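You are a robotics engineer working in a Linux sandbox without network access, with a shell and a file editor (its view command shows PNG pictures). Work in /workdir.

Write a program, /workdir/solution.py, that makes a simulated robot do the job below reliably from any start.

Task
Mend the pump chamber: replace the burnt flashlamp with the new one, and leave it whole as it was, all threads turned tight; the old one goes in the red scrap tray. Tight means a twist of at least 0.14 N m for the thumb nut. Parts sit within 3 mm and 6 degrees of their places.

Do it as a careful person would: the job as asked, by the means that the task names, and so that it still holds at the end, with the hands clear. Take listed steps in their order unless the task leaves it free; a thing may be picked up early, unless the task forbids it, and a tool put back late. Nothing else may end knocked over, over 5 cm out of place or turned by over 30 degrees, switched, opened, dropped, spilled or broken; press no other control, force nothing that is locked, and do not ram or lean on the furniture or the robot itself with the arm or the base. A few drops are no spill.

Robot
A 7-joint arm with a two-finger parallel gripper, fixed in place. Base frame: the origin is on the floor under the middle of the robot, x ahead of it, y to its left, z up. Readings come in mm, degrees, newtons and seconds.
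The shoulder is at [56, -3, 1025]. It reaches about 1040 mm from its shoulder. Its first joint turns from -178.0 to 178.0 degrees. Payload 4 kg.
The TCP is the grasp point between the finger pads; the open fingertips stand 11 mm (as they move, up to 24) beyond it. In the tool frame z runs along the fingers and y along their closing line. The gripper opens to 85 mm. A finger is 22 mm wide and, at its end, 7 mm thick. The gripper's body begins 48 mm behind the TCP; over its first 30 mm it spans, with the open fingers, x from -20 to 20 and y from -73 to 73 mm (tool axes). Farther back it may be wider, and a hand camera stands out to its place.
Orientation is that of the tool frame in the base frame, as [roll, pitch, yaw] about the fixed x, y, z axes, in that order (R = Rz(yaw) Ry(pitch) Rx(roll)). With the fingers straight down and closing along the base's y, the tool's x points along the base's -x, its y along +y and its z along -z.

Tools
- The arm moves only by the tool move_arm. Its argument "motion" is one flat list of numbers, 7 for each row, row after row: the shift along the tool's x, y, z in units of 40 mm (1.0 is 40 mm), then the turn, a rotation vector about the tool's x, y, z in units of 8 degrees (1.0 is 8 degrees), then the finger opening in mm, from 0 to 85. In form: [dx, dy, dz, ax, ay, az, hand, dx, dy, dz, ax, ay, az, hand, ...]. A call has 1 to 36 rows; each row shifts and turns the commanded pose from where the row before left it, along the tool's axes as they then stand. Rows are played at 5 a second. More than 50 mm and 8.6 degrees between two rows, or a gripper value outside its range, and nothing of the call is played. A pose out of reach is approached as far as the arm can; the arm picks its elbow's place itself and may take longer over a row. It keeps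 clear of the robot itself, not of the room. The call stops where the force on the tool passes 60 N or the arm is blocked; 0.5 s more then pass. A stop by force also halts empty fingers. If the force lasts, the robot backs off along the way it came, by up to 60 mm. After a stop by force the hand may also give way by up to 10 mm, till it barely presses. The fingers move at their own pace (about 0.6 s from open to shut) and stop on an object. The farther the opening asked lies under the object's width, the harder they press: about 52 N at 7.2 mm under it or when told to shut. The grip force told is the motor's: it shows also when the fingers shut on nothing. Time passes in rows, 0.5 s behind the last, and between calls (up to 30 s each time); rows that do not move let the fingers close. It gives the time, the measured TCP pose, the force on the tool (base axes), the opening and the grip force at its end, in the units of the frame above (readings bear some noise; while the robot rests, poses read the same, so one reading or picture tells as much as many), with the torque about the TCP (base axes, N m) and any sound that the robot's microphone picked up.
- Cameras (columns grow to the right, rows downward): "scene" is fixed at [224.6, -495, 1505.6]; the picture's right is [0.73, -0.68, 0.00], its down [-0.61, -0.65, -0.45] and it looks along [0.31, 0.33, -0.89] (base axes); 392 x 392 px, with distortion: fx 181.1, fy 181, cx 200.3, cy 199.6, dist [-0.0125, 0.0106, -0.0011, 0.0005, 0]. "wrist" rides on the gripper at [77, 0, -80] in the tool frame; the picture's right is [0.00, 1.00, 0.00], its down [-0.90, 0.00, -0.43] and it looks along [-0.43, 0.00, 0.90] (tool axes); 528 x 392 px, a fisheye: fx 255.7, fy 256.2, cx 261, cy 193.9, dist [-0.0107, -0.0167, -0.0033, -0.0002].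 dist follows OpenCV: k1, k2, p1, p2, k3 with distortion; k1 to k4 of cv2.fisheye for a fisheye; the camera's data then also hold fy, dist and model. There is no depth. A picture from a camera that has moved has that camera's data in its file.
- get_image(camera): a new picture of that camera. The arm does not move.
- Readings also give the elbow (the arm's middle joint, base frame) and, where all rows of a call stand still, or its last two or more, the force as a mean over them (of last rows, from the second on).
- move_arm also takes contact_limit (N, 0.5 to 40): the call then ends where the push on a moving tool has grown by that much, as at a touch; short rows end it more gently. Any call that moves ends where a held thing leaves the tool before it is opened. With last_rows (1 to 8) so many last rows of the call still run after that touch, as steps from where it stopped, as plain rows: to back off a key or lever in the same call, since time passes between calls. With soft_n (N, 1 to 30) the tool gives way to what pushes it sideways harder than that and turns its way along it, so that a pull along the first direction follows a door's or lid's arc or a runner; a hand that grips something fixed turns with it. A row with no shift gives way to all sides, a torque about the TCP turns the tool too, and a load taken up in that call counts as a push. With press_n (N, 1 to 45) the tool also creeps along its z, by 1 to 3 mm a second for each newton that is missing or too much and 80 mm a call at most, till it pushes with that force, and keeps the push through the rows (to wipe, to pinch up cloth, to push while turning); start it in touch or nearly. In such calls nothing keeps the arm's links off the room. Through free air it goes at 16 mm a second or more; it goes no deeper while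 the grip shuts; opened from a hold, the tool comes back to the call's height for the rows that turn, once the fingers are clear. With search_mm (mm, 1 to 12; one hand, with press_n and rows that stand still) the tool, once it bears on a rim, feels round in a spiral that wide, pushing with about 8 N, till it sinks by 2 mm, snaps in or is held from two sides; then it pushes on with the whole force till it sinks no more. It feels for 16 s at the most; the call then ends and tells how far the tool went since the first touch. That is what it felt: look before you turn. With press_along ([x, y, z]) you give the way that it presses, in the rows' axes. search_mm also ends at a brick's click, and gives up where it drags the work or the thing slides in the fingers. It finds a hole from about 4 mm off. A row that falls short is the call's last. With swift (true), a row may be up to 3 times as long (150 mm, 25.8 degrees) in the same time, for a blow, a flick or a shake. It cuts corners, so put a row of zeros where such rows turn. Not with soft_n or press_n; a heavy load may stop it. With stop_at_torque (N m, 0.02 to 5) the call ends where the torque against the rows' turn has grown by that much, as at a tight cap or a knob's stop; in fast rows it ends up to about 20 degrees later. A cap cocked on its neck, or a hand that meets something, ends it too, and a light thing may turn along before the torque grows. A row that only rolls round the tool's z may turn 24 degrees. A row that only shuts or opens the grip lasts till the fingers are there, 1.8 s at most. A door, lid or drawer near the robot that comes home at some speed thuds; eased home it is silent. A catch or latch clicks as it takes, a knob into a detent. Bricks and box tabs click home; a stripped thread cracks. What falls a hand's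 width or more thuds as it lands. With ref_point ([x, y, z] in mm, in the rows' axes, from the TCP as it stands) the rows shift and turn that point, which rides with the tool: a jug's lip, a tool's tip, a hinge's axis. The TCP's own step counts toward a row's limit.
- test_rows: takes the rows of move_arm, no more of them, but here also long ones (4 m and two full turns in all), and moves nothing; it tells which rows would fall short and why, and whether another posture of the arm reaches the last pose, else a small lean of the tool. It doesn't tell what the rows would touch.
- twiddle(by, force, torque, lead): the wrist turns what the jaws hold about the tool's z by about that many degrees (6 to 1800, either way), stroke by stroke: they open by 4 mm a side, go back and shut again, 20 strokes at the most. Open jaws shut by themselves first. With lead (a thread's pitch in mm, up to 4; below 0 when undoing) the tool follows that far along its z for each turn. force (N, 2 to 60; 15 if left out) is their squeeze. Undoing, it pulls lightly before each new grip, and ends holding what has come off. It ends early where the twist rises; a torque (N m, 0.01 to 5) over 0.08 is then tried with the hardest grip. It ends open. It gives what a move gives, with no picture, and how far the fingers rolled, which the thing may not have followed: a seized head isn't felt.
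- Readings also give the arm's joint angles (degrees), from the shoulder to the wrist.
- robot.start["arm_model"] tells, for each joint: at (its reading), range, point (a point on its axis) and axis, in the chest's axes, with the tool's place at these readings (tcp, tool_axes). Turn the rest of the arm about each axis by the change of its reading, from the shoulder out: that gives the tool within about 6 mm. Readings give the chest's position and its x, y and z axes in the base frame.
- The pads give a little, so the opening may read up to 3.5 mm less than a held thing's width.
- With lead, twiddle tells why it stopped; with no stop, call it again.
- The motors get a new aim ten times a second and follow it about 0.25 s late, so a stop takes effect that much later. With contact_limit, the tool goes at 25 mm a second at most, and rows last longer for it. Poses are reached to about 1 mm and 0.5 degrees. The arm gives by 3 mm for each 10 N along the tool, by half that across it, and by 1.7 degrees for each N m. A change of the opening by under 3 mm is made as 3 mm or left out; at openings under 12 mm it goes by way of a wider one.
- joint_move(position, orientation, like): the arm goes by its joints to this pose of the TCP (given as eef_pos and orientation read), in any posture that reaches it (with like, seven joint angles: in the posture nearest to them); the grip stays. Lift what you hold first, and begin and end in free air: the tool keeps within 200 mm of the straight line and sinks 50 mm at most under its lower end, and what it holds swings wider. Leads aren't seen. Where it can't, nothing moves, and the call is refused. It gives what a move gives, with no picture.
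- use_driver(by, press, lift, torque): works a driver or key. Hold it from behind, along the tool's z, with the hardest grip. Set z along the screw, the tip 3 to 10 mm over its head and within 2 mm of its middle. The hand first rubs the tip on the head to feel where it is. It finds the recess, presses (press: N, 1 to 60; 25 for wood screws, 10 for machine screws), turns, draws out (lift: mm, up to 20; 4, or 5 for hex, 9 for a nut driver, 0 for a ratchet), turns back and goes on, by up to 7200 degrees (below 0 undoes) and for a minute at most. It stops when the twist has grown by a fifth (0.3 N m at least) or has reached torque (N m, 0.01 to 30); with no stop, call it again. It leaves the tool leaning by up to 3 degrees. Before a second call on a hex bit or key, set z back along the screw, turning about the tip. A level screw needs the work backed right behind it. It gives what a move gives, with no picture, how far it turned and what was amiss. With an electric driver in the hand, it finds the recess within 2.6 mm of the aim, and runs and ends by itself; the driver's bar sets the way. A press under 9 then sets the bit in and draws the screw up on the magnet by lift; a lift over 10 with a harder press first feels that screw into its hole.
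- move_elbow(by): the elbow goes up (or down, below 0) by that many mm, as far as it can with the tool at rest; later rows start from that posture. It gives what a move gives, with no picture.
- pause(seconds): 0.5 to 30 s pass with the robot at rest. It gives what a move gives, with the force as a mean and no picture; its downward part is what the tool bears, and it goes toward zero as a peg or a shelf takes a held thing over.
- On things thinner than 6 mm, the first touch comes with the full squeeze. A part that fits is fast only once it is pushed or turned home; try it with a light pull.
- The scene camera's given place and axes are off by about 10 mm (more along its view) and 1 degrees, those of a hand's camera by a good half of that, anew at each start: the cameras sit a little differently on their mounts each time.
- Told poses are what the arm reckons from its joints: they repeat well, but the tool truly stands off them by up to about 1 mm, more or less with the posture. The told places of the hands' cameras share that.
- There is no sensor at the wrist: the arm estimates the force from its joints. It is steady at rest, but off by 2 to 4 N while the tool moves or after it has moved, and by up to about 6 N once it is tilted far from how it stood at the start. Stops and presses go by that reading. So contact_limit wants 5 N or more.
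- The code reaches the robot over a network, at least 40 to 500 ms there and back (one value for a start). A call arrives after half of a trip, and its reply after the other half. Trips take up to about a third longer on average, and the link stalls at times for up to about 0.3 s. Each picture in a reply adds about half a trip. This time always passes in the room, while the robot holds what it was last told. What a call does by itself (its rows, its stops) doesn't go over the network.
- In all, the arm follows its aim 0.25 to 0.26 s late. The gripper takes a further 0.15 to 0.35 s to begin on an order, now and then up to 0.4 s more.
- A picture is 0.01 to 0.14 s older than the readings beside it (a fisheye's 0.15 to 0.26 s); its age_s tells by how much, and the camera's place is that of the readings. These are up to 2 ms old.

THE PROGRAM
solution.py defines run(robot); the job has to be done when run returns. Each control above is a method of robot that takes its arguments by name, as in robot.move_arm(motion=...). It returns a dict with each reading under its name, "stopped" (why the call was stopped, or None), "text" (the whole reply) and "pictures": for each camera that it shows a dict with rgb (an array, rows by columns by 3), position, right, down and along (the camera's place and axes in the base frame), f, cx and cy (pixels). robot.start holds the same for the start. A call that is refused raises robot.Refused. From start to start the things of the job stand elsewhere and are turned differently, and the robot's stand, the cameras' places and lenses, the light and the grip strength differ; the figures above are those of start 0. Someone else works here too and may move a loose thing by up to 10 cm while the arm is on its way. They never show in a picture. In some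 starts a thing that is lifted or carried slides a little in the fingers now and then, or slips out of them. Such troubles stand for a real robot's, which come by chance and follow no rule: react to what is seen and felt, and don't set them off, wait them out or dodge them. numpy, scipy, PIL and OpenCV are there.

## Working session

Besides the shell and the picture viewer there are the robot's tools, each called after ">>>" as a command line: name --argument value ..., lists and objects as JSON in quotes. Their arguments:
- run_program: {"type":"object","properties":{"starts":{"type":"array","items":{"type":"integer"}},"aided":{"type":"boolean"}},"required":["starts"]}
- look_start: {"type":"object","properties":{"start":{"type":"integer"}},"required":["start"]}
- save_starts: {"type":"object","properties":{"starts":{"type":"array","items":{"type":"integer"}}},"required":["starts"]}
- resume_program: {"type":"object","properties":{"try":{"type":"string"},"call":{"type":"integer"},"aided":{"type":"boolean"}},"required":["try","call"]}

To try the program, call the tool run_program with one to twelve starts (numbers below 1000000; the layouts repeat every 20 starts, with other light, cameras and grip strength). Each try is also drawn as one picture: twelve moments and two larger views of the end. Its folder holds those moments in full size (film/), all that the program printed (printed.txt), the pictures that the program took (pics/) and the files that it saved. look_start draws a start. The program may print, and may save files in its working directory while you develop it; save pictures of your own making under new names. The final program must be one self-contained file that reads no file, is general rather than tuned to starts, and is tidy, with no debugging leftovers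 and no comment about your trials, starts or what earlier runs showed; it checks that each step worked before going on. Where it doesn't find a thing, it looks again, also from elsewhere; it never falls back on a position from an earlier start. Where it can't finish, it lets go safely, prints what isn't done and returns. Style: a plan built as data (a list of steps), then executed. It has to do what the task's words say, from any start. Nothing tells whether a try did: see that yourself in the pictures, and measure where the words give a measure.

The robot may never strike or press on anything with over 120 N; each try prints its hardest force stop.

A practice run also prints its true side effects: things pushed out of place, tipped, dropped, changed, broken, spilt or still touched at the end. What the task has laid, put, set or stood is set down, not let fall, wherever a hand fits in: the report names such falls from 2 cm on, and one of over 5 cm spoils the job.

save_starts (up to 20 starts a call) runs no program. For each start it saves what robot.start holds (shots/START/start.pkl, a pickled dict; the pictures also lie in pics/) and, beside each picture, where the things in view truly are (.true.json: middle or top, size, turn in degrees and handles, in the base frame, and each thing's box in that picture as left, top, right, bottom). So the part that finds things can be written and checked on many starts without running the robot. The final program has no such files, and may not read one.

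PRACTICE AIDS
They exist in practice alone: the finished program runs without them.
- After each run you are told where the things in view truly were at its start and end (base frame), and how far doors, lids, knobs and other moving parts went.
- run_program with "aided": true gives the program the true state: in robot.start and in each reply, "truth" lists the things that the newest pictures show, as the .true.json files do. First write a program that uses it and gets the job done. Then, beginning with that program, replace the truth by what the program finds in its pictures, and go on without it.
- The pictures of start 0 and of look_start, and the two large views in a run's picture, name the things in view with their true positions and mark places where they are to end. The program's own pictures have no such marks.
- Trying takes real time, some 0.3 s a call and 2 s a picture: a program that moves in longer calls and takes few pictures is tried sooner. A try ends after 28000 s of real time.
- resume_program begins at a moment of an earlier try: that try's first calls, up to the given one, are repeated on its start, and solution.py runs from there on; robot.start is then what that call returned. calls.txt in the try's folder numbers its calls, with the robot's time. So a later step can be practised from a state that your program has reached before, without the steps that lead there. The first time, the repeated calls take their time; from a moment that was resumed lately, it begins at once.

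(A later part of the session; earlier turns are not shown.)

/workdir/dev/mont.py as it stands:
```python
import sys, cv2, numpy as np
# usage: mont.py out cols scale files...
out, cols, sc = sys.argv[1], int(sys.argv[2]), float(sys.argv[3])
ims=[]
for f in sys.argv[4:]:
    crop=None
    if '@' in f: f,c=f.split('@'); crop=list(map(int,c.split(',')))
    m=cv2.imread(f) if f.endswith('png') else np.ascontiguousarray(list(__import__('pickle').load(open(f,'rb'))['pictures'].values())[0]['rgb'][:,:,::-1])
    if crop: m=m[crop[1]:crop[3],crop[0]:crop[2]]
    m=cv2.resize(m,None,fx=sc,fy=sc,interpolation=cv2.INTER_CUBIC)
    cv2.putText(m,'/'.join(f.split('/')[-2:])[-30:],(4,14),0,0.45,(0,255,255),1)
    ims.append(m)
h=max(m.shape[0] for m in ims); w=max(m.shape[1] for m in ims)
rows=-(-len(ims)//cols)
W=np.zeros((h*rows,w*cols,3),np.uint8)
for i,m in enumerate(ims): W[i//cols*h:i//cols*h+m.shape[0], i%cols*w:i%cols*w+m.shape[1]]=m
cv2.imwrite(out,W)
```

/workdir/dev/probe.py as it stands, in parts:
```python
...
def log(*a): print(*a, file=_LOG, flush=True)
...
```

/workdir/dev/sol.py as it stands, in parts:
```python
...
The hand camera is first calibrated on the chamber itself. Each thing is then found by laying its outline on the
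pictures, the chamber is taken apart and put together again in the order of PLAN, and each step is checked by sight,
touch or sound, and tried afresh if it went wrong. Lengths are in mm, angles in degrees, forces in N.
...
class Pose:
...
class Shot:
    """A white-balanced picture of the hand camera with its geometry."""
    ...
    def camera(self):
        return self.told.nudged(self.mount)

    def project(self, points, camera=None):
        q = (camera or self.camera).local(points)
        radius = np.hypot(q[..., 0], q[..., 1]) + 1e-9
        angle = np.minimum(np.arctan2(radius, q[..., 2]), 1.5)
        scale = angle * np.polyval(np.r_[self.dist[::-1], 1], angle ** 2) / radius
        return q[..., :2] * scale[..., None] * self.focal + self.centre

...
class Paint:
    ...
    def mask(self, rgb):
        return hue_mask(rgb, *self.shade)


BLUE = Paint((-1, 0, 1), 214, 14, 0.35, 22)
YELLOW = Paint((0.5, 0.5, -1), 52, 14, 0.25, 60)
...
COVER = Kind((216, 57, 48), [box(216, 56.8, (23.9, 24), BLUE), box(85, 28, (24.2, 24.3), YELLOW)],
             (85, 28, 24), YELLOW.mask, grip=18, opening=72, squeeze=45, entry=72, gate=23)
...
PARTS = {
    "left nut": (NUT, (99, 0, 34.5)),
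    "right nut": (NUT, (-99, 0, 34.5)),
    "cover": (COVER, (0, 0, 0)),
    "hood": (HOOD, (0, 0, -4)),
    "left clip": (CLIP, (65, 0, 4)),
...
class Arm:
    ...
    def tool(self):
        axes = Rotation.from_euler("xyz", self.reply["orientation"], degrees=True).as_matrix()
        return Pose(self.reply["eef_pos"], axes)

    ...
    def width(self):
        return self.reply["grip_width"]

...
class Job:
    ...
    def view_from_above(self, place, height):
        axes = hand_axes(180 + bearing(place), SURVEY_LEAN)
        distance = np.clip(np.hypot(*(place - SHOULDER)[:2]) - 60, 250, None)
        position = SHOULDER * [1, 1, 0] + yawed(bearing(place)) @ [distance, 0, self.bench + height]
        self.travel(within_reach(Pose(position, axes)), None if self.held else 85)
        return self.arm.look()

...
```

>>> run_program --starts '[100,101,102,103,104,105,106,107,108,109,111,113]' --aided true

```text
start 100: the program ran to its end; ended at 906 s after 282 calls; force stops 0; side effects: pc lamp burnt on the floor; pc lamp burnt was dropped, not set down; picture: runs/015_start100/film.png
truly, at the start (base frame, mm): new flashlamp middle [416.0, -298.0, 926.0], turned -89.0 degrees; chamber cover middle [560.0, -10.0, 950.0], turned -90.0 degrees; thumb nut middle [560.0, 89.0, 984.0], turned -90.0 degrees; thumb nut middle [560.0, -109.0, 984.0], turned -90.0 degrees; red scrap tray top [541.0, -300.0, 904.0], turned -69.0 degrees
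truly, at the end (base frame, mm): new flashlamp middle [416.0, -298.0, 926.0], turned -89.0 degrees; reflector hood middle [516.0, -433.0, 920.0], turned -57.0 degrees; chamber cover middle [435.0, -20.0, 925.0], turned -70.0 degrees; contact clip middle [452.0, -145.0, 915.0], turned -92.0 degrees; burnt flashlamp middle [-288.0, -671.0, 6.0], turned 81.0 degrees; red scrap tray top [542.0, -299.0, 904.0], turned -68.0 degrees
truly, parts that move: laser power knob turns from 0 (shut) to 270 (open) degrees: 135 at the start, 135 to 135 on the way, 135 at the end; laser switch turns from 0 (shut) to 90 (open) degrees: 0 at the start, 0 to 0 on the way, 0 at the end; filter wheel turns from 0 (shut) to 270 (open) degrees: 0 at the start, 0 to 0 on the way, 0 at the end; post holder thumbscrew turns from 0 (shut) to 360 (open) degrees: 0 at the start, 0 to 0 on the way, 0 at the end
The flashlamp is replaced, the chamber is whole and the burnt lamp lies in the scrap tray.

start 101: the program ran to its end; ended at 922 s after 267 calls; force stops 0; side effects: pc lamp burnt was dropped, not set down; picture: runs/015_start101/film.png
truly, at the start (base frame, mm): new flashlamp middle [469.0, -379.0, 926.0], turned -104.0 degrees; chamber cover middle [610.0, -60.0, 950.0], turned -90.0 degrees; thumb nut middle [610.0, -159.0, 984.0], turned -90.0 degrees; red scrap tray top [608.0, -372.0, 904.0], turned -76.0 degrees; lamp rest middle [469.0, -379.0, 914.0], turned -104.0 degrees
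truly, at the end (base frame, mm): new flashlamp middle [469.0, -379.0, 926.0], turned -104.0 degrees; reflector hood middle [502.0, 50.0, 921.0], turned -68.0 degrees; chamber cover middle [474.0, -72.0, 925.0], turned -74.0 degrees; thumb nut middle [640.0, -215.0, 911.0], turned 31.0 degrees; contact clip middle [536.0, -117.0, 917.0], turned -157.0 degrees; thumb nut middle [564.0, -147.0, 912.0], turned -42.0 degrees; burnt flashlamp middle [530.0, -415.0, 906.0], turned -88.0 degrees; red scrap tray top [608.0, -372.0, 904.0], turned -76.0 degrees; lamp rest middle [469.0, -379.0, 914.0], turned -104.0 degrees; scrap tray middle [608.0, -372.0, 911.0], turned -76.0 degrees; long steel post middle [720.0, -240.0, 952.0], turned -90.0 degrees; grey glass filter middle [800.0, -371.0, 931.0], turned -90.0 degrees; red glass filter middle [800.0, -406.0, 931.0], turned -90.0 degrees; short steel post middle [790.0, -280.0, 940.0], turned -90.0 degrees; blue glass filter middle [800.0, -441.0, 931.0], turned -90.0 degrees; filter rack middle [800.0, -400.0, 913.0], turned -90.0 degrees
truly, parts that move: laser power knob turns from 0 (shut) to 270 (open) degrees: 135 at the start, 135 to 135 on the way, 135 at the end; laser switch turns from 0 (shut) to 90 (open) degrees: 0 at the start, 0 to 0 on the way, 0 at the end; filter wheel turns from 0 (shut) to 270 (open) degrees: 0 at the start, 0 to 0 on the way, 0 at the end; post holder thumbscrew turns from 0 (shut) to 360 (open) degrees: 0 at the start, 0 to 0 on the way, 0 at the end
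The flashlamp is replaced, the chamber is whole and the burnt lamp lies in the scrap tray.

start 102: the program ran to its end; ended at 735 s after 208 calls; force stops 0; side effects: pc lamp burnt was dropped, not set down; picture: runs/015_start102/film.png
truly, at the start (base frame, mm): new flashlamp middle [603.0, -370.0, 926.0], turned -115.0 degrees; chamber cover middle [610.0, -110.0, 950.0], turned -90.0 degrees; thumb nut middle [610.0, -11.0, 984.0], turned -90.0 degrees; thumb nut middle [610.0, -209.0, 984.0], turned -90.0 degrees; red scrap tray top [502.0, -106.0, 905.0], turned 73.0 degrees; scrap tray middle [502.0, -106.0, 912.0], turned 73.0 degrees; lamp rest middle [603.0, -370.0, 914.0], turned -115.0 degrees; long steel post middle [720.0, -290.0, 952.0], turned -90.0 degrees
truly, at the end (base frame, mm): 
truly, parts that move: laser power knob turns from 0 (shut) to 270 (open) degrees: 135 at the start, 135 to 135 on the way, 135 at the end; laser switch turns from 0 (shut) to 90 (open) degrees: 0 at the start, 0 to 0 on the way, 0 at the end; post holder thumbscrew turns from 0 (shut) to 360 (open) degrees: 0 at the start, 0 to 0 on the way, 0 at the end
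The flashlamp is replaced, the chamber is whole and the burnt lamp lies in the scrap tray.

start 103: the program ran to its end; ended at 870 s after 275 calls; force stops 0; side effects: post tipped; post was pushed out of place; picture: runs/015_start103/film.png
truly, at the start (base frame, mm): new flashlamp middle [341.0, -405.0, 926.0], turned -87.0 degrees; chamber cover middle [510.0, -110.0, 950.0], turned -90.0 degrees; thumb nut middle [510.0, -11.0, 984.0], turned -90.0 degrees; thumb nut middle [510.0, -209.0, 984.0], turned -90.0 degrees; red scrap tray top [501.0, -427.0, 904.0], turned -114.0 degrees; lamp rest middle [341.0, -405.0, 914.0], turned -87.0 degrees; scrap tray middle [501.0, -427.0, 911.0], turned -114.0 degrees; long steel post middle [620.0, -290.0, 952.0], turned -90.0 degrees; laser safety glasses middle [672.0, -130.0, 925.0], turned -80.0 degrees
truly, at the end (base frame, mm): new flashlamp middle [341.0, -405.0, 926.0], turned -87.0 degrees; chamber cover middle [510.0, -110.0, 950.0], turned -90.0 degrees; thumb nut middle [530.0, -258.0, 911.0], turned -24.0 degrees; thumb nut middle [462.0, -251.0, 912.0], turned -66.0 degrees; red scrap tray top [500.0, -428.0, 904.0], turned -113.0 degrees; long steel post middle [551.0, -280.0, 906.0], turned 96.0 degrees; laser safety glasses middle [672.0, -130.0, 925.0], turned -80.0 degrees; lamp rest middle [341.0, -405.0, 914.0], turned -87.0 degrees
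truly, parts that move: laser power knob turns from 0 (shut) to 270 (open) degrees: 135 at the start, 135 to 135 on the way, 135 at the end; laser switch turns from 0 (shut) to 90 (open) degrees: 0 at the start, 0 to 0 on the way, 0 at the end; post holder thumbscrew turns from 0 (shut) to 360 (open) degrees: 0 at the start, 0 to 0 on the way, 0 at the end; filter wheel turns from 0 (shut) to 270 (open) degrees: 0 at the start, 0 to 0 on the way, 0 at the end
Stopped, as the fingers do not get round the left nut. Not done: unscrew the left nut; lift off the cover; lift off the hood; pull off the left clip; pull off the right clip; drop burnt lamp

start 104: the program ran to its end; ended at 1260 s after 444 calls; force stops 0; side effects: pc clip on the floor; picture: runs/015_start104/film.png
truly, at the start (base frame, mm): new flashlamp middle [473.0, -331.0, 926.0], turned -100.0 degrees; chamber cover middle [610.0, -10.0, 950.0], turned -90.0 degrees; thumb nut middle [610.0, -109.0, 984.0], turned -90.0 degrees; red scrap tray top [632.0, -306.0, 904.0], turned -96.0 degrees; lamp rest middle [473.0, -331.0, 914.0], turned -100.0 degrees
truly, at the end (base frame, mm): new flashlamp middle [473.0, -331.0, 926.0], turned -100.0 degrees; reflector hood middle [567.0, -231.0, 920.0], turned -103.0 degrees; chamber cover middle [499.0, -5.0, 925.0], turned -80.0 degrees; thumb nut middle [477.0, -137.0, 912.0], turned 180.0 degrees; contact clip middle [535.0, -215.0, 916.0], turned -131.0 degrees; thumb nut middle [568.0, -309.0, 911.0], turned 14.0 degrees; burnt flashlamp middle [610.0, -10.0, 950.0], turned -90.0 degrees; red scrap tray top [634.0, -308.0, 904.0], turned -96.0 degrees; laser safety glasses middle [772.0, -30.0, 925.0], turned -80.0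 degrees; lamp rest middle [473.0, -331.0, 914.0], turned -100.0 degrees; long steel post middle [720.0, -190.0, 952.0], turned -90.0 degrees
truly, parts that move: laser power knob turns from 0 (shut) to 270 (open) degrees: 135 at the start, 135 to 135 on the way, 135 at the end; laser switch turns from 0 (shut) to 90 (open) degrees: 0 at the start, 0 to 0 on the way, 0 at the end; filter wheel turns from 0 (shut) to 270 (open) degrees: 0 at the start, 0 to 0 on the way, 0 at the end; post holder thumbscrew turns from 0 (shut) to 360 (open) degrees: 0 at the start, 0 to 0 on the way, 0 at the end; polariser lever turns from 0 (shut) to 90 (open) degrees: 0 at the start, 0 to 0 on the way, 0 at the end
Stopped, as the fingers do not get round the right clip. Not done: pull off the right clip; drop burnt lamp

start 105: the program ran to its end; ended at 768 s after 242 calls; force stops 0; side effects: pc reflector on the floor; pc lamp burnt was dropped, not set down; picture: runs/015_start105/film.png
truly, at the start (base frame, mm): new flashlamp middle [549.0, -338.0, 926.0], turned -92.0 degrees; chamber cover middle [660.0, -60.0, 950.0], turned -90.0 degrees; thumb nut middle [660.0, 39.0, 984.0], turned -90.0 degrees; thumb nut middle [660.0, -159.0, 984.0], turned -90.0 degrees; red scrap tray top [682.0, -372.0, 904.0], turned -76.0 degrees
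truly, at the end (base frame, mm): 
truly, parts that move: laser power knob turns from 0 (shut) to 270 (open) degrees: 135 at the start, 135 to 135 on the way, 135 at the end; laser switch turns from 0 (shut) to 90 (open) degrees: 0 at the start, 0 to 0 on the way, 0 at the end; post holder thumbscrew turns from 0 (shut) to 360 (open) degrees: 0 at the start, 0 to 0 on the way, 0 at the end; filter wheel turns from 0 (shut) to 270 (open) degrees: 0 at the start, 0 to 0 on the way, 0 at the end
The flashlamp is replaced, the chamber is whole and the burnt lamp lies in the scrap tray.

start 106: the program ran to its end; ended at 1200 s after 569 calls; force stops 0; side effects: none; picture: runs/015_start106/film.png
truly, at the start (base frame, mm): new flashlamp middle [497.0, -334.0, 926.0], turned -88.0 degrees; chamber cover middle [660.0, -60.0, 950.0], turned -90.0 degrees; thumb nut middle [660.0, 39.0, 984.0], turned -90.0 degrees; thumb nut middle [660.0, -159.0, 984.0], turned -90.0 degrees; red scrap tray top [655.0, -351.0, 904.0], turned -96.0 degrees; lamp rest middle [497.0, -334.0, 914.0], turned -88.0 degrees
truly, at the end (base frame, mm): new flashlamp middle [497.0, -334.0, 926.0], turned -88.0 degrees; reflector hood middle [616.0, -119.0, 944.0], turned -82.0 degrees; chamber cover middle [561.0, -44.0, 925.0], turned -80.0 degrees; contact clip middle [524.0, -116.0, 910.0], turned 173.0 degrees; thumb nut middle [505.0, -214.0, 911.0], turned 116.0 degrees; contact clip middle [660.0, -125.0, 954.0], turned -90.0 degrees; thumb nut middle [620.0, -202.0, 911.0], turned -161.0 degrees; burnt flashlamp middle [660.0, -60.0, 950.0], turned -90.0 degrees; red scrap tray top [655.0, -351.0, 904.0], turned -96.0 degrees; lamp rest middle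 [497.0, -334.0, 914.0], turned -88.0 degrees; laser safety glasses middle [822.0, -80.0, 925.0], turned -80.0 degrees; long steel post middle [770.0, -240.0, 952.0], turned -90.0 degrees; scrap tray middle [655.0, -351.0, 911.0], turned -96.0 degrees
truly, parts that move: laser power knob turns from 0 (shut) to 270 (open) degrees: 135 at the start, 135 to 135 on the way, 135 at the end; laser switch turns from 0 (shut) to 90 (open) degrees: 0 at the start, 0 to 0 on the way, 0 at the end; post holder thumbscrew turns from 0 (shut) to 360 (open) degrees: 0 at the start, 0 to 0 on the way, 0 at the end
Stopped, as the fingers do not get round the left clip. Not done: pull off the left clip; pull off the right clip; drop burnt lamp

start 107: the program ran to its end; ended at 700 s after 204 calls; force stops 0; side effects: none; picture: runs/015_start107/film.png
truly, at the start (base frame, mm): new flashlamp middle [473.0, -344.0, 926.0], turned -82.0 degrees; chamber cover middle [610.0, -60.0, 950.0], turned -90.0 degrees; thumb nut middle [610.0, 39.0, 984.0], turned -90.0 degrees; thumb nut middle [610.0, -159.0, 984.0], turned -90.0 degrees; red scrap tray top [646.0, -373.0, 904.0], turned -95.0 degrees; lamp rest middle [473.0, -344.0, 914.0], turned -82.0 degrees; scrap tray middle [646.0, -373.0, 911.0], turned -95.0 degrees
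truly, at the end (base frame, mm): new flashlamp middle [473.0, -344.0, 926.0], turned -82.0 degrees; reflector hood middle [546.0, -82.0, 921.0], turned -90.0 degrees; chamber cover middle [490.0, -63.0, 925.0], turned -90.0 degrees; contact clip middle [596.0, -207.0, 919.0], turned 2.0 degrees; thumb nut middle [676.0, -199.0, 910.0], turned 0.0 degrees; contact clip middle [610.0, -125.0, 954.0], turned -90.0 degrees; thumb nut middle [980.0, -279.0, 911.0], turned 164.0 degrees; burnt flashlamp middle [611.0, -60.0, 950.0], turned -90.0 degrees; red scrap tray top [647.0, -377.0, 904.0], turned -94.0 degrees; lamp rest middle [473.0, -344.0, 914.0], turned -82.0 degrees; laser safety glasses middle [772.0, -80.0, 925.0], turned -80.0 degrees; long steel post middle [720.0, -240.0, 952.0], turned -90.0 degrees
truly, parts that move: laser power knob turns from 0 (shut) to 270 (open) degrees: 135 at the start, 135 to 135 on the way, 135 at the end; laser switch turns from 0 (shut) to 90 (open) degrees: 0 at the start, 0 to 0 on the way, 0 at the end; filter wheel turns from 0 (shut) to 270 (open) degrees: 0 at the start, 0 to 0 on the way, 0 at the end; post holder thumbscrew turns from 0 (shut) to 360 (open) degrees: 0 at the start, 0 to 0 on the way, 0 at the end
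Stopped, as a place is out of reach. Not done: pull off the left clip; pull off the right clip; drop burnt lamp

start 108: the program ran to its end; ended at 877 s after 284 calls; force stops 0; side effects: none; picture: runs/015_start108/film.png
truly, at the start (base frame, mm): new flashlamp middle [403.0, -289.0, 926.0], turned -95.0 degrees; chamber cover middle [510.0, -10.0, 950.0], turned -90.0 degrees; thumb nut middle [510.0, 89.0, 984.0], turned -90.0 degrees; thumb nut middle [510.0, -109.0, 984.0], turned -90.0 degrees; red scrap tray top [532.0, -298.0, 904.0], turned -96.0 degrees; lamp rest middle [403.0, -289.0, 914.0], turned -95.0 degrees; long steel post middle [620.0, -190.0, 952.0], turned -90.0 degrees; laser safety glasses middle [672.0, -30.0, 925.0], turned -80.0 degrees; scrap tray middle [532.0, -298.0, 911.0], turned -96.0 degrees; short steel post middle [690.0, -230.0, 940.0], turned -90.0 degrees
truly, at the end (base frame, mm): new flashlamp middle [403.0, -289.0, 926.0], turned -95.0 degrees; reflector hood middle [327.0, -426.0, 920.0], turned -110.0 degrees; chamber cover middle [367.0, -30.0, 925.0], turned -88.0 degrees; contact clip middle [454.0, 17.0, 917.0], turned 52.0 degrees; thumb nut middle [455.0, -198.0, 910.0], turned -37.0 degrees; contact clip middle [439.0, -93.0, 910.0], turned -67.0 degrees; thumb nut middle [471.0, -280.0, 910.0], turned 29.0 degrees; burnt flashlamp middle [386.0, -238.0, 913.0], turned -94.0 degrees; red scrap tray top [532.0, -298.0, 904.0], turned -96.0 degrees; lamp rest middle [403.0, -289.0, 914.0], turned -95.0 degrees; scrap tray middle [532.0, -298.0, 911.0], turned -96.0 degrees; long steel post middle [620.0, -190.0, 952.0], turned -90.0 degrees; laser safety glasses middle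 [672.0, -30.0, 925.0], turned -80.0 degrees; short steel post middle [690.0, -230.0, 940.0], turned -90.0 degrees; grey glass filter middle [700.0, -321.0, 931.0], turned -90.0 degrees; red glass filter middle [700.0, -356.0, 931.0], turned -90.0 degrees
truly, parts that move: laser power knob turns from 0 (shut) to 270 (open) degrees: 135 at the start, 135 to 135 on the way, 135 at the end; laser switch turns from 0 (shut) to 90 (open) degrees: 0 at the start, 0 to 0 on the way, 0 at the end; post holder thumbscrew turns from 0 (shut) to 360 (open) degrees: 0 at the start, 0 to 0 on the way, 0 at the end
The flashlamp is replaced, the chamber is whole and the burnt lamp lies in the scrap tray.

start 109: the program ran to its end; ended at 1107 s after 458 calls; force stops 0; side effects: pc lamp burnt was dropped, not set down; picture: runs/015_start109/film.png
truly, at the start (base frame, mm): new flashlamp middle [513.0, -391.0, 926.0], turned -102.0 degrees; chamber cover middle [660.0, -110.0, 950.0], turned -90.0 degrees; thumb nut middle [660.0, -11.0, 984.0], turned -90.0 degrees; thumb nut middle [660.0, -209.0, 984.0], turned -90.0 degrees; red scrap tray top [687.0, -373.0, 904.0], turned -99.0 degrees; lamp rest middle [513.0, -391.0, 914.0], turned -102.0 degrees
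truly, at the end (base frame, mm): 
truly, parts that move: laser power knob turns from 0 (shut) to 270 (open) degrees: 135 at the start, 135 to 135 on the way, 135 at the end; laser switch turns from 0 (shut) to 90 (open) degrees: 0 at the start, 0 to 0 on the way, 0 at the end; post holder thumbscrew turns from 0 (shut) to 360 (open) degrees: 0 at the start, 0 to 0 on the way, 0 at the end; filter wheel turns from 0 (shut) to 270 (open) degrees: 0 at the start, 0 to 0 on the way, 0 at the end
Stopped, as the fingers do not get round the burnt lamp. Not done: drop burnt lamp

start 111: the program ran to its end; ended at 781 s after 251 calls; force stops 0; side effects: pc nut on the floor; picture: runs/015_start111/film.png
truly, at the start (base frame, mm): new flashlamp middle [536.0, -306.0, 926.0], turned -107.0 degrees; chamber cover middle [660.0, -10.0, 950.0], turned -90.0 degrees; thumb nut middle [660.0, 89.0, 984.0], turned -90.0 degrees; thumb nut middle [660.0, -109.0, 984.0], turned -90.0 degrees; red scrap tray top [685.0, -301.0, 904.0], turned -87.0 degrees
truly, at the end (base frame, mm): 
truly, parts that move: laser power knob turns from 0 (shut) to 270 (open) degrees: 135 at the start, 135 to 135 on the way, 135 at the end; laser switch turns from 0 (shut) to 90 (open) degrees: 0 at the start, 0 to 0 on the way, 0 at the end; filter wheel turns from 0 (shut) to 270 (open) degrees: 0 at the start, 0 to 0 on the way, 0 at the end
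The flashlamp is replaced, the chamber is whole and the burnt lamp lies in the scrap tray.

start 113: the program ran to its end; ended at 897 s after 277 calls; force stops 0; side effects: pc lamp burnt broken; pc lamp burnt was dropped, not set down; picture: runs/015_start113/film.png
truly, at the start (base frame, mm): new flashlamp middle [419.0, -366.0, 926.0], turned -95.0 degrees; chamber cover middle [560.0, -110.0, 950.0], turned -90.0 degrees; thumb nut middle [560.0, -11.0, 984.0], turned -90.0 degrees; thumb nut middle [560.0, -209.0, 984.0], turned -90.0 degrees; red scrap tray top [588.0, -405.0, 904.0], turned -91.0 degrees; lamp rest middle [419.0, -366.0, 914.0], turned -95.0 degrees; laser safety glasses middle [722.0, -130.0, 925.0], turned -80.0 degrees; long steel post middle [670.0, -290.0, 952.0], turned -90.0 degrees
truly, at the end (base frame, mm): new flashlamp middle [419.0, -366.0, 926.0], turned -95.0 degrees; reflector hood middle [486.0, -439.0, 920.0], turned -102.0 degrees; chamber cover middle [464.0, -104.0, 925.0], turned -88.0 degrees; contact clip middle [509.0, -238.0, 910.0], turned 170.0 degrees; thumb nut middle [519.0, -340.0, 911.0], turned -95.0 degrees; contact clip middle [376.0, -217.0, 917.0], turned -143.0 degrees; thumb nut middle [554.0, -278.0, 910.0], turned -12.0 degrees; burnt flashlamp middle [6548.0, -11751.0, -60000.0], turned -115.0 degrees; red scrap tray top [589.0, -405.0, 904.0], turned -91.0 degrees; laser safety glasses middle [722.0, -130.0, 925.0], turned -80.0 degrees; long steel post middle [670.0, -290.0, 952.0], turned -90.0 degrees; lamp rest middle [419.0, -366.0, 914.0], turned -95.0 degrees; scrap tray middle [589.0, -405.0, 911.0], turned -91.0 degrees; short steel post middle [740.0, -330.0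, 940.0], turned -90.0 degrees
truly, parts that move: laser power knob turns from 0 (shut) to 270 (open) degrees: 135 at the start, 135 to 135 on the way, 135 at the end; laser switch turns from 0 (shut) to 90 (open) degrees: 0 at the start, 0 to 0 on the way, 0 at the end; post holder thumbscrew turns from 0 (shut) to 360 (open) degrees: 0 at the start, 0 to 0 on the way, 0 at the end; filter wheel turns from 0 (shut) to 270 (open) degrees: 0 at the start, 0 to 0 on the way, 0 at the end
The flashlamp is replaced, the chamber is whole and the burnt lamp lies in the scrap tray.
```

```bash
cd /workdir; for d in runs/015_*; do echo "# ${d##*t}"; grep -E "^(DROP|LIES|GONE)|TROUBLE" $d/log.txt | python -c "
import sys,re,ast
o=''
for l in sys.stdin:
    if l.startswith('DROP'): o=re.sub(r' near (\w)\w+ lean .* bench',r' \1 h',l[5:].strip())
    elif l.startswith('LIES'):
        t=ast.literal_eval(l[l.index('{'):l.index('}')+1]); f=[float(v) for v in l[l.rindex('[')+1:-2].split()]
        print('  ',o,'-> z',t['centre'][2],'tilt',t['tilt'],'moved %.0f'%((t['centre'][0]-f[0])**2+(t['centre'][1]-f[1])**2)**.5,end=';')
    elif l.startswith('GONE'): print('  ',o,'GONE',end=';')
    elif 'slip' in l or 'longer' in l: print(l.strip(),end=';')
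print()
"; done
```

```text
# 100
   right nut F h 101 -> z 910.0 tilt 180 moved 43;   left nut F h 97 -> z 910.0 tilt 180 moved 40;   cover F h 121 -> z 925.0 tilt 0 moved 6;   hood F h 106 -> z 920.0 tilt 90 moved 34;   left clip F h 111 -> z 915.0 tilt 0 moved 9;   right clip F h 105 -> z 910.0 tilt 90 moved 58;   burnt lamp F h 94 -> z 6.0 tilt 16 moved 921;
# 101
   right nut F h 123 -> z 912.0 tilt 90 moved 110;   left nut F h 126 -> z 911.0 tilt 90 moved 89;   cover F h 117 -> z 925.0 tilt 0 moved 12;   hood T h 97 -> z 921.0 tilt 90 moved 68;   left clip T h 123 -> z 917.0 tilt 90 moved 33;   right clip T h 113 -> z 917.0 tilt 90 moved 48;   burnt lamp F h 121 -> z 906.0 tilt 1 moved 2;
# 102
   right nut F h 116 GONE;   left nut F h 120 GONE;   cover F h 110 GONE;   hood T h 95 GONE;   left clip T h 98 GONE;   right clip F h 116 GONE;   burnt lamp F h 109 GONE;
# 103
   right nut F h 105 -> z 912.0 tilt 94 moved 43;   left nut F h 104 -> z 911.0 tilt 90 moved 119;!!! TROUBLE close-leftnut it slipped out of the fingers;
# 104
   right nut F h 118 -> z 911.0 tilt 90 moved 122;   left nut F h 100 -> z 912.0 tilt 90 moved 95;   cover F h 93 -> z 925.0 tilt 0 moved 7;   hood F h 111 -> z 920.0 tilt 90 moved 36;   left clip F h 97 GONE;
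# 105
   right nut F h 109 -> z 912.0 tilt 90 moved 4;   left nut F h 121 -> z 911.0 tilt 63 moved 6;   cover F h 96 -> z 925.0 tilt 0 moved 8;   hood F h 106 GONE;   left clip T h 109 -> z 910.0 tilt 90 moved 45;   right clip T h 107 GONE;   burnt lamp F h 120 GONE;
# 106
   right nut F h 120 -> z 911.0 tilt 62 moved 39;   left nut F h 109 -> z 911.0 tilt 176 moved 54;   cover F h 110 -> z 925.0 tilt 0 moved 15;   hood T h 97 -> z 944.0 tilt 68 moved 20;
# 107
   right nut F h 125 -> z 911.0 tilt 90 moved 398;   left nut F h 105 -> z 910.0 tilt 180 moved 81;   cover F h 98 -> z 925.0 tilt 0 moved 1;   hood T h 112 -> z 921.0 tilt 90 moved 21;
# 108
   right nut F h 118 -> z 910.0 tilt 180 moved 132;   left nut F h 122 -> z 910.0 tilt 180 moved 49;   cover T h 109 -> z 925.0 tilt 180 moved 106;   hood F h 107 -> z 920.0 tilt 90 moved 75;   left clip F h 122 -> z 917.0 tilt 90 moved 20;   right clip F h 98 -> z 910.0 tilt 90 moved 81;   burnt lamp F h 84 -> z 913.0 tilt 45 moved 6;
# 109
   right nut F h 108 -> z 911.0 tilt 90 moved 44;   left nut F h 103 -> z 910.0 tilt 180 moved 50;   cover F h 104 -> z 925.0 tilt 0 moved 3;   hood T h 109 -> z 935.0 tilt 125 moved 28;   left clip F h 97 -> z 910.0 tilt 90 moved 33;   right clip F h 110 GONE;
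# 111
   right nut F h 123 -> z 912.0 tilt 90 moved 186;   left nut F h 95 -> z 912.0 tilt 90 moved 20;   cover F h 105 -> z 934.0 tilt 24 moved 30;   hood F h 123 -> z 921.0 tilt 90 moved 54;   left clip F h 116 -> z 914.0 tilt 180 moved 149;   right clip F h 105 GONE;   burnt lamp F h 64 GONE;
# 113
   right nut F h 123 -> z 910.0 tilt 180 moved 46;   left nut F h 121 -> z 911.0 tilt 90 moved 59;   cover F h 106 -> z 925.0 tilt 0 moved 14;   hood F h 121 -> z 920.0 tilt 90 moved 24;   left clip F h 93 -> z 910.0 tilt 90 moved 33;   right clip F h 107 -> z 917.0 tilt 90 moved 133;   burnt lamp F h 117 GONE;
```

```bash
cd /workdir; n=$(grep -n "slipped out" runs/015_start103/log.txt | head -1 | cut -d: -f1); sed -n "$((n-22)),$((n+1))p" runs/015_start103/log.txt | cut -c1-230; grep -B3 -A14 "^DROP right nut" runs/015_start102/log.txt | cut -c1-200; python dev/mont.py m.png 4 0.75 $(ls runs/015_start102/*wide*.pkl | head -4) $(ls runs/015_start111/*wide-right*.pkl | tail -4)
```

```text
  fit fetch.approach.confirm.fit share 0.40 step [-3.9 -1.2 -0.0 0.0 0.0 0.0] at [596.9 -291.7 911.0] yaw 24.0 
    find.view_from_above.travel.go 603.7 [600.1 -288.4 1039.9] [179.7 0.2 -156.1] F [1 -1 1] w 35.7 0.1  
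    find.view_from_above.travel.set_fingers 605.5 [600.0 -288.5 1039.5] [179.7 0.2 -156.1] F [1 -1 1] w 85.3 0.1  
    find.view_from_above.travel.go 610.0 [544.6 -209.4 1087.1] [179.9 -25.4 -23.2] F [2 0 0] w 84.7 0.1  
  pic 040_close-leftnut_fetch-search-find-view_from_above
    find.view_from_above.travel.go 612.1 [549.6 -312.5 1086.4] [180.0 -24.6 -32.6] F [2 1 2] w 85.3 0.1  
  pic 041_close-leftnut_fetch-search-find-view_from_above
  fit fetch.search.find.fit share 0.64 step [1.5 -0.6 -3.4 1.8 -6.1 0.0] at [599.5 -289.6 908.2] yaw -0.1 
  fit fetch.search.find.fit share 0.65 step [-4.7 0.5 -4.1 -1.7 -0.9 0.0] at [461.3 -250.5 907.5] yaw 0.0 
  fit fetch.search.find.fit share 0.48 step [-12.3 -2.9 -29.4 3.5 3.4 0.0] at [471.7 -247.9 932.3] yaw 0.1 
  fit fetch.search.find.fit share 0.32 step [0.3 -1.5 0.4 1.7 -0.7 0.0] at [554.3 -158.5 922.0] yaw -0.0 
  fit fetch.search.find.fit share 0.18 step [-3.0 0.3 -5.9 -3.9 -1.9 0.0] at [497.0 -244.7 985.8] yaw 0.1 
  fit fetch.search.find.fit share 0.56 step [-3.5 -2.1 -2.3 -2.4 0.7 0.0] at [494.5 -281.1 989.4] yaw -0.0 
  fit fetch.search.find.fit share 0.34 step [0.5 -0.1 -0.6 -0.8 0.3 0.0] at [556.5 -179.1 991.1] yaw -0.0 
    fetch.approach.travel.go 616.2 [597.9 -290.8 1043.2] [-173.9 1.7 -89.9] F [1 -1 1] w 84.7 0.0  
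    fetch.approach.travel.set_fingers 617.8 [597.8 -290.8 1043.5] [-173.9 1.7 -89.9] F [1 -1 1] w 36.5 0.2  
    fetch.approach.travel.go 620.1 [597.0 -289.3 990.9] [-173.8 1.6 -89.9] F [1 -1 5] w 41.5 4.4  
  pic 042_close-leftnut_take_off-fetch-approach-confirm
        truth ('thumb nut', (599.0, -289.0, 911.0), -23.0, 90)
        truth ('long steel post', (604.0, -290.0, 952.0), -90.0, 18)
  fit fetch.approach.confirm.fit share 0.35 step [-3.5 2.5 -0.0 0.0 0.0 0.0] at [597.0 -293.1 907.8] yaw 90.2 
    find.view_from_above.travel.go 621.8 [597.8 -289.6 1041.2] [-173.7 1.8 -89.9] F [1 -1 1] w 38.0 0.5 stopped in row 3: the held thing left the tool; the commanded pose is now the measured one 
!!! TROUBLE close-leftnut it slipped out of the fingers
    find.view_from_above.travel.set_fingers 623.4 [597.8 -289.5 1041.3] [-173.7 1.7 -89.9] F [1 -1 2] w 85.3 0.0  
    take_off.travel.go 286.5 [563.9 -283.0 1071.4] [-180.0 0.0 -94.2] F [-1 2 -1] w 22.1 42.3  
    take_off.go 289.6 [563.6 -282.9 1070.4] [-129.2 -12.5 -100.7] F [0 -1 1] w 22.1 42.4  
    take_off.go 292.3 [563.6 -282.4 1027.2] [-128.7 -12.4 -100.3] F [0 -1 1] w 22.1 43.0  
DROP right nut near False lean [50.2 14.2 0.0] centre over bench 116
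    take_off.set_fingers 294.3 [563.6 -282.5 1027.6] [-128.7 -12.4 -100.3] F [0 -1 1] w 85.1 0.0  
    take_off.go 296.0 [563.2 -282.9 1077.3] [-128.7 -12.4 -100.3] F [-1 -1 -0] w 85.1 0.1  
    take_off.view_from_above.travel.go 299.2 [522.6 -206.4 1086.8] [179.8 -25.0 -23.8] F [1 -0 1] w 85.1 0.0  
  pic 021_wide-rightnut_take_off-view_from_above
    take_off.view_from_above.travel.go 301.2 [526.8 -311.6 1085.8] [-179.6 -24.9 -33.9] F [-0 0 2] w 85.1 0.0  
  pic 022_wide-rightnut_take_off-view_from_above
    take_off.view_from_above.travel.go 303.3 [457.0 -254.8 1086.8] [179.6 -25.0 -32.5] F [1 1 2] w 85.1 0.1  
  pic 023_wide-rightnut_take_off-view_from_above
    take_off.view_from_above.travel.go 305.6 [594.0 -261.4 1086.0] [-179.9 -25.0 -26.3] F [-1 -0 1] w 85.1 0.0  
  pic 024_wide-rightnut_take_off-view_from_above
GONE right nut
=== STEP take_off-leftnut
    fetch.approach.travel.set_fingers 307.8 [593.6 -261.4 1086.5] [-179.9 -25.2 -26.3] F [-1 0 2] w 36.1 0.1  
    fetch.approach.travel.go 310.7 [609.5 -9.9 1066.5] [179.7 -0.1 -90.0] F [0 1 0] w 36.1 0.0  
```

View /workdir/m.png

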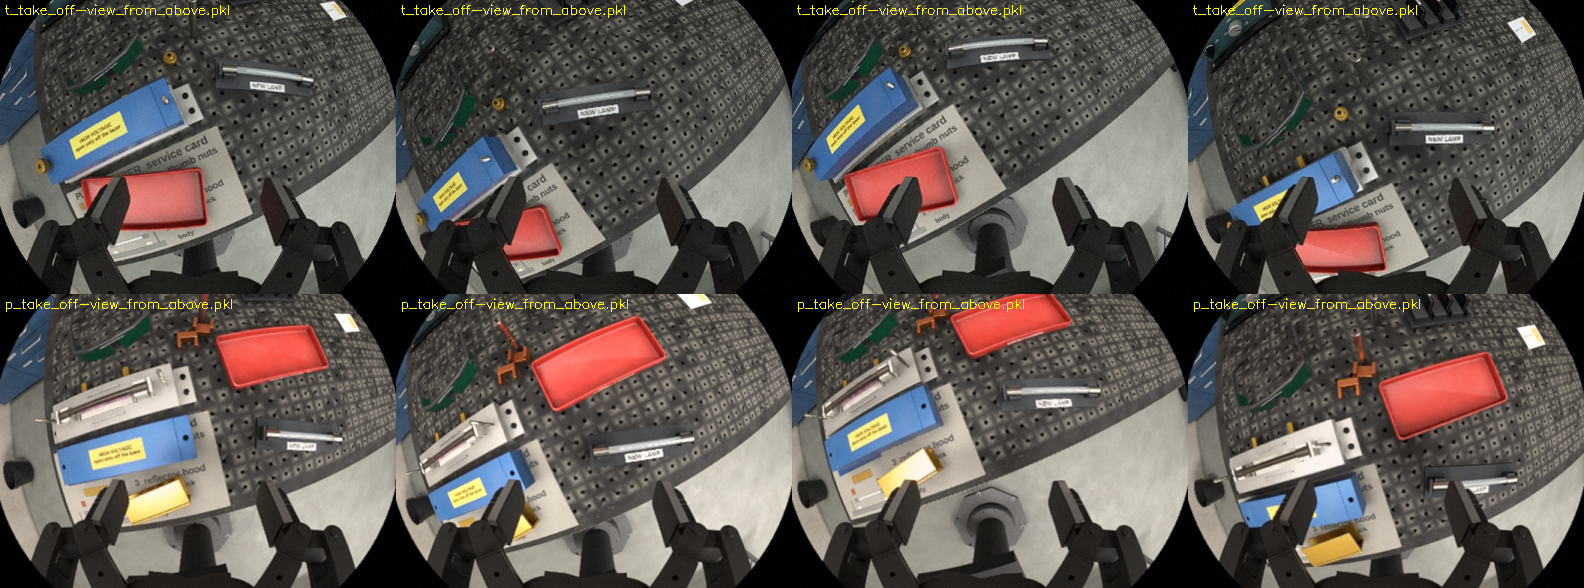

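```bash
cd /workdir/dev; cat > cases.py <<'E'
import pickle,glob,re,ast,numpy as np,cv2,sys
import sol
from sol import *
def load(f):
    r=pickle.load(open(f,'rb')); tool=Pose(r['arm']['eef_pos'],Rotation.from_euler('xyz',r['arm']['orientation'],degrees=True).as_matrix())
    sh=Shot(r['pictures']['wrist'], r['mount'], tool, r['arm']['grip_width']); sh.truth=r.get('truth',[]); sh.name=f; sh.chamber=Pose(*r['chamber']) if 'chamber' in r else None
    return sh
def cases(pat='015'):
    for d in sorted(glob.glob(f'/workdir/runs/{pat}_*')):
        for l in open(d+'/log.txt'):
            if l.startswith('LIES'):
                name=l[5:l.index('{')].strip(); t=ast.literal_eval(l[l.index('{'):l.index('}')+1]); n=name.replace(' ','')
                fr=np.array([float(v) for v in l[l.rindex('[')+1:-2].split()])
                wide=sorted(glob.glob(f'{d}/*_wide-{n}_take_off-view_from_above.pkl'))[:4]; close=sorted(glob.glob(f'{d}/*_close-{n}_take_off.pkl'))[:4]
                if len(close)==4: yield d[-3:],name,t,fr,wide,close
def tile(ims,cols,out='/workdir/m.png'):
    h=max(m.shape[0] for m in ims); w=max(m.shape[1] for m in ims); rows=-(-len(ims)//cols)
    W=np.zeros((h*rows,w*cols,3),np.uint8)
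    for i,m in enumerate(ims): W[i//cols*h:i//cols*h+m.shape[0], i%cols*w:i%cols*w+m.shape[1]]=m
    cv2.imwrite(out,W)
def patch(sh,centre,mm,size=130,img=None,pts=None):
    c=sh.project(np.array(centre,float)); r=mm*255/np.linalg.norm(sh.camera.p-centre); k=size/(2*r)
    M=np.array([[k,0,size/2-k*c[0]],[0,k,size/2-k*c[1]]])
    im=cv2.warpAffine(np.clip(sh.rgb[:,:,::-1] if img is None else img,0,255).astype(np.uint8),M,(size,size),flags=cv2.INTER_CUBIC)
    for p,col in (pts or []): cv2.circle(im,tuple(np.round(M@[*p,1]).astype(int).tolist()),0,col,-1)
    return im
E
cat > u1.py <<'E'
from cases import *
ims=[]
cs=[c for c in cases() if 'lamp' not in c[1]]
print(len(cs))
for s,name,t,fr,wide,close in cs[::3]:
    kind=PARTS[name][0]; col=(lambda rgb:np.maximum(BLUE.mask(rgb),YELLOW.mask(rgb))) if kind is COVER else kind.colour
    for f in close[:3]:
        sh=load(f); mm=0.65*np.linalg.norm(kind.size)
        ims+= [patch(sh,t['centre'],mm,120), patch(sh,t['centre'],mm,120,np.repeat(col(sh.rgb)[...,None]*255,3,2))]
tile(ims,12)
E
cp sol.py /tmp/x.py; python u1.py
```

```text
51
```

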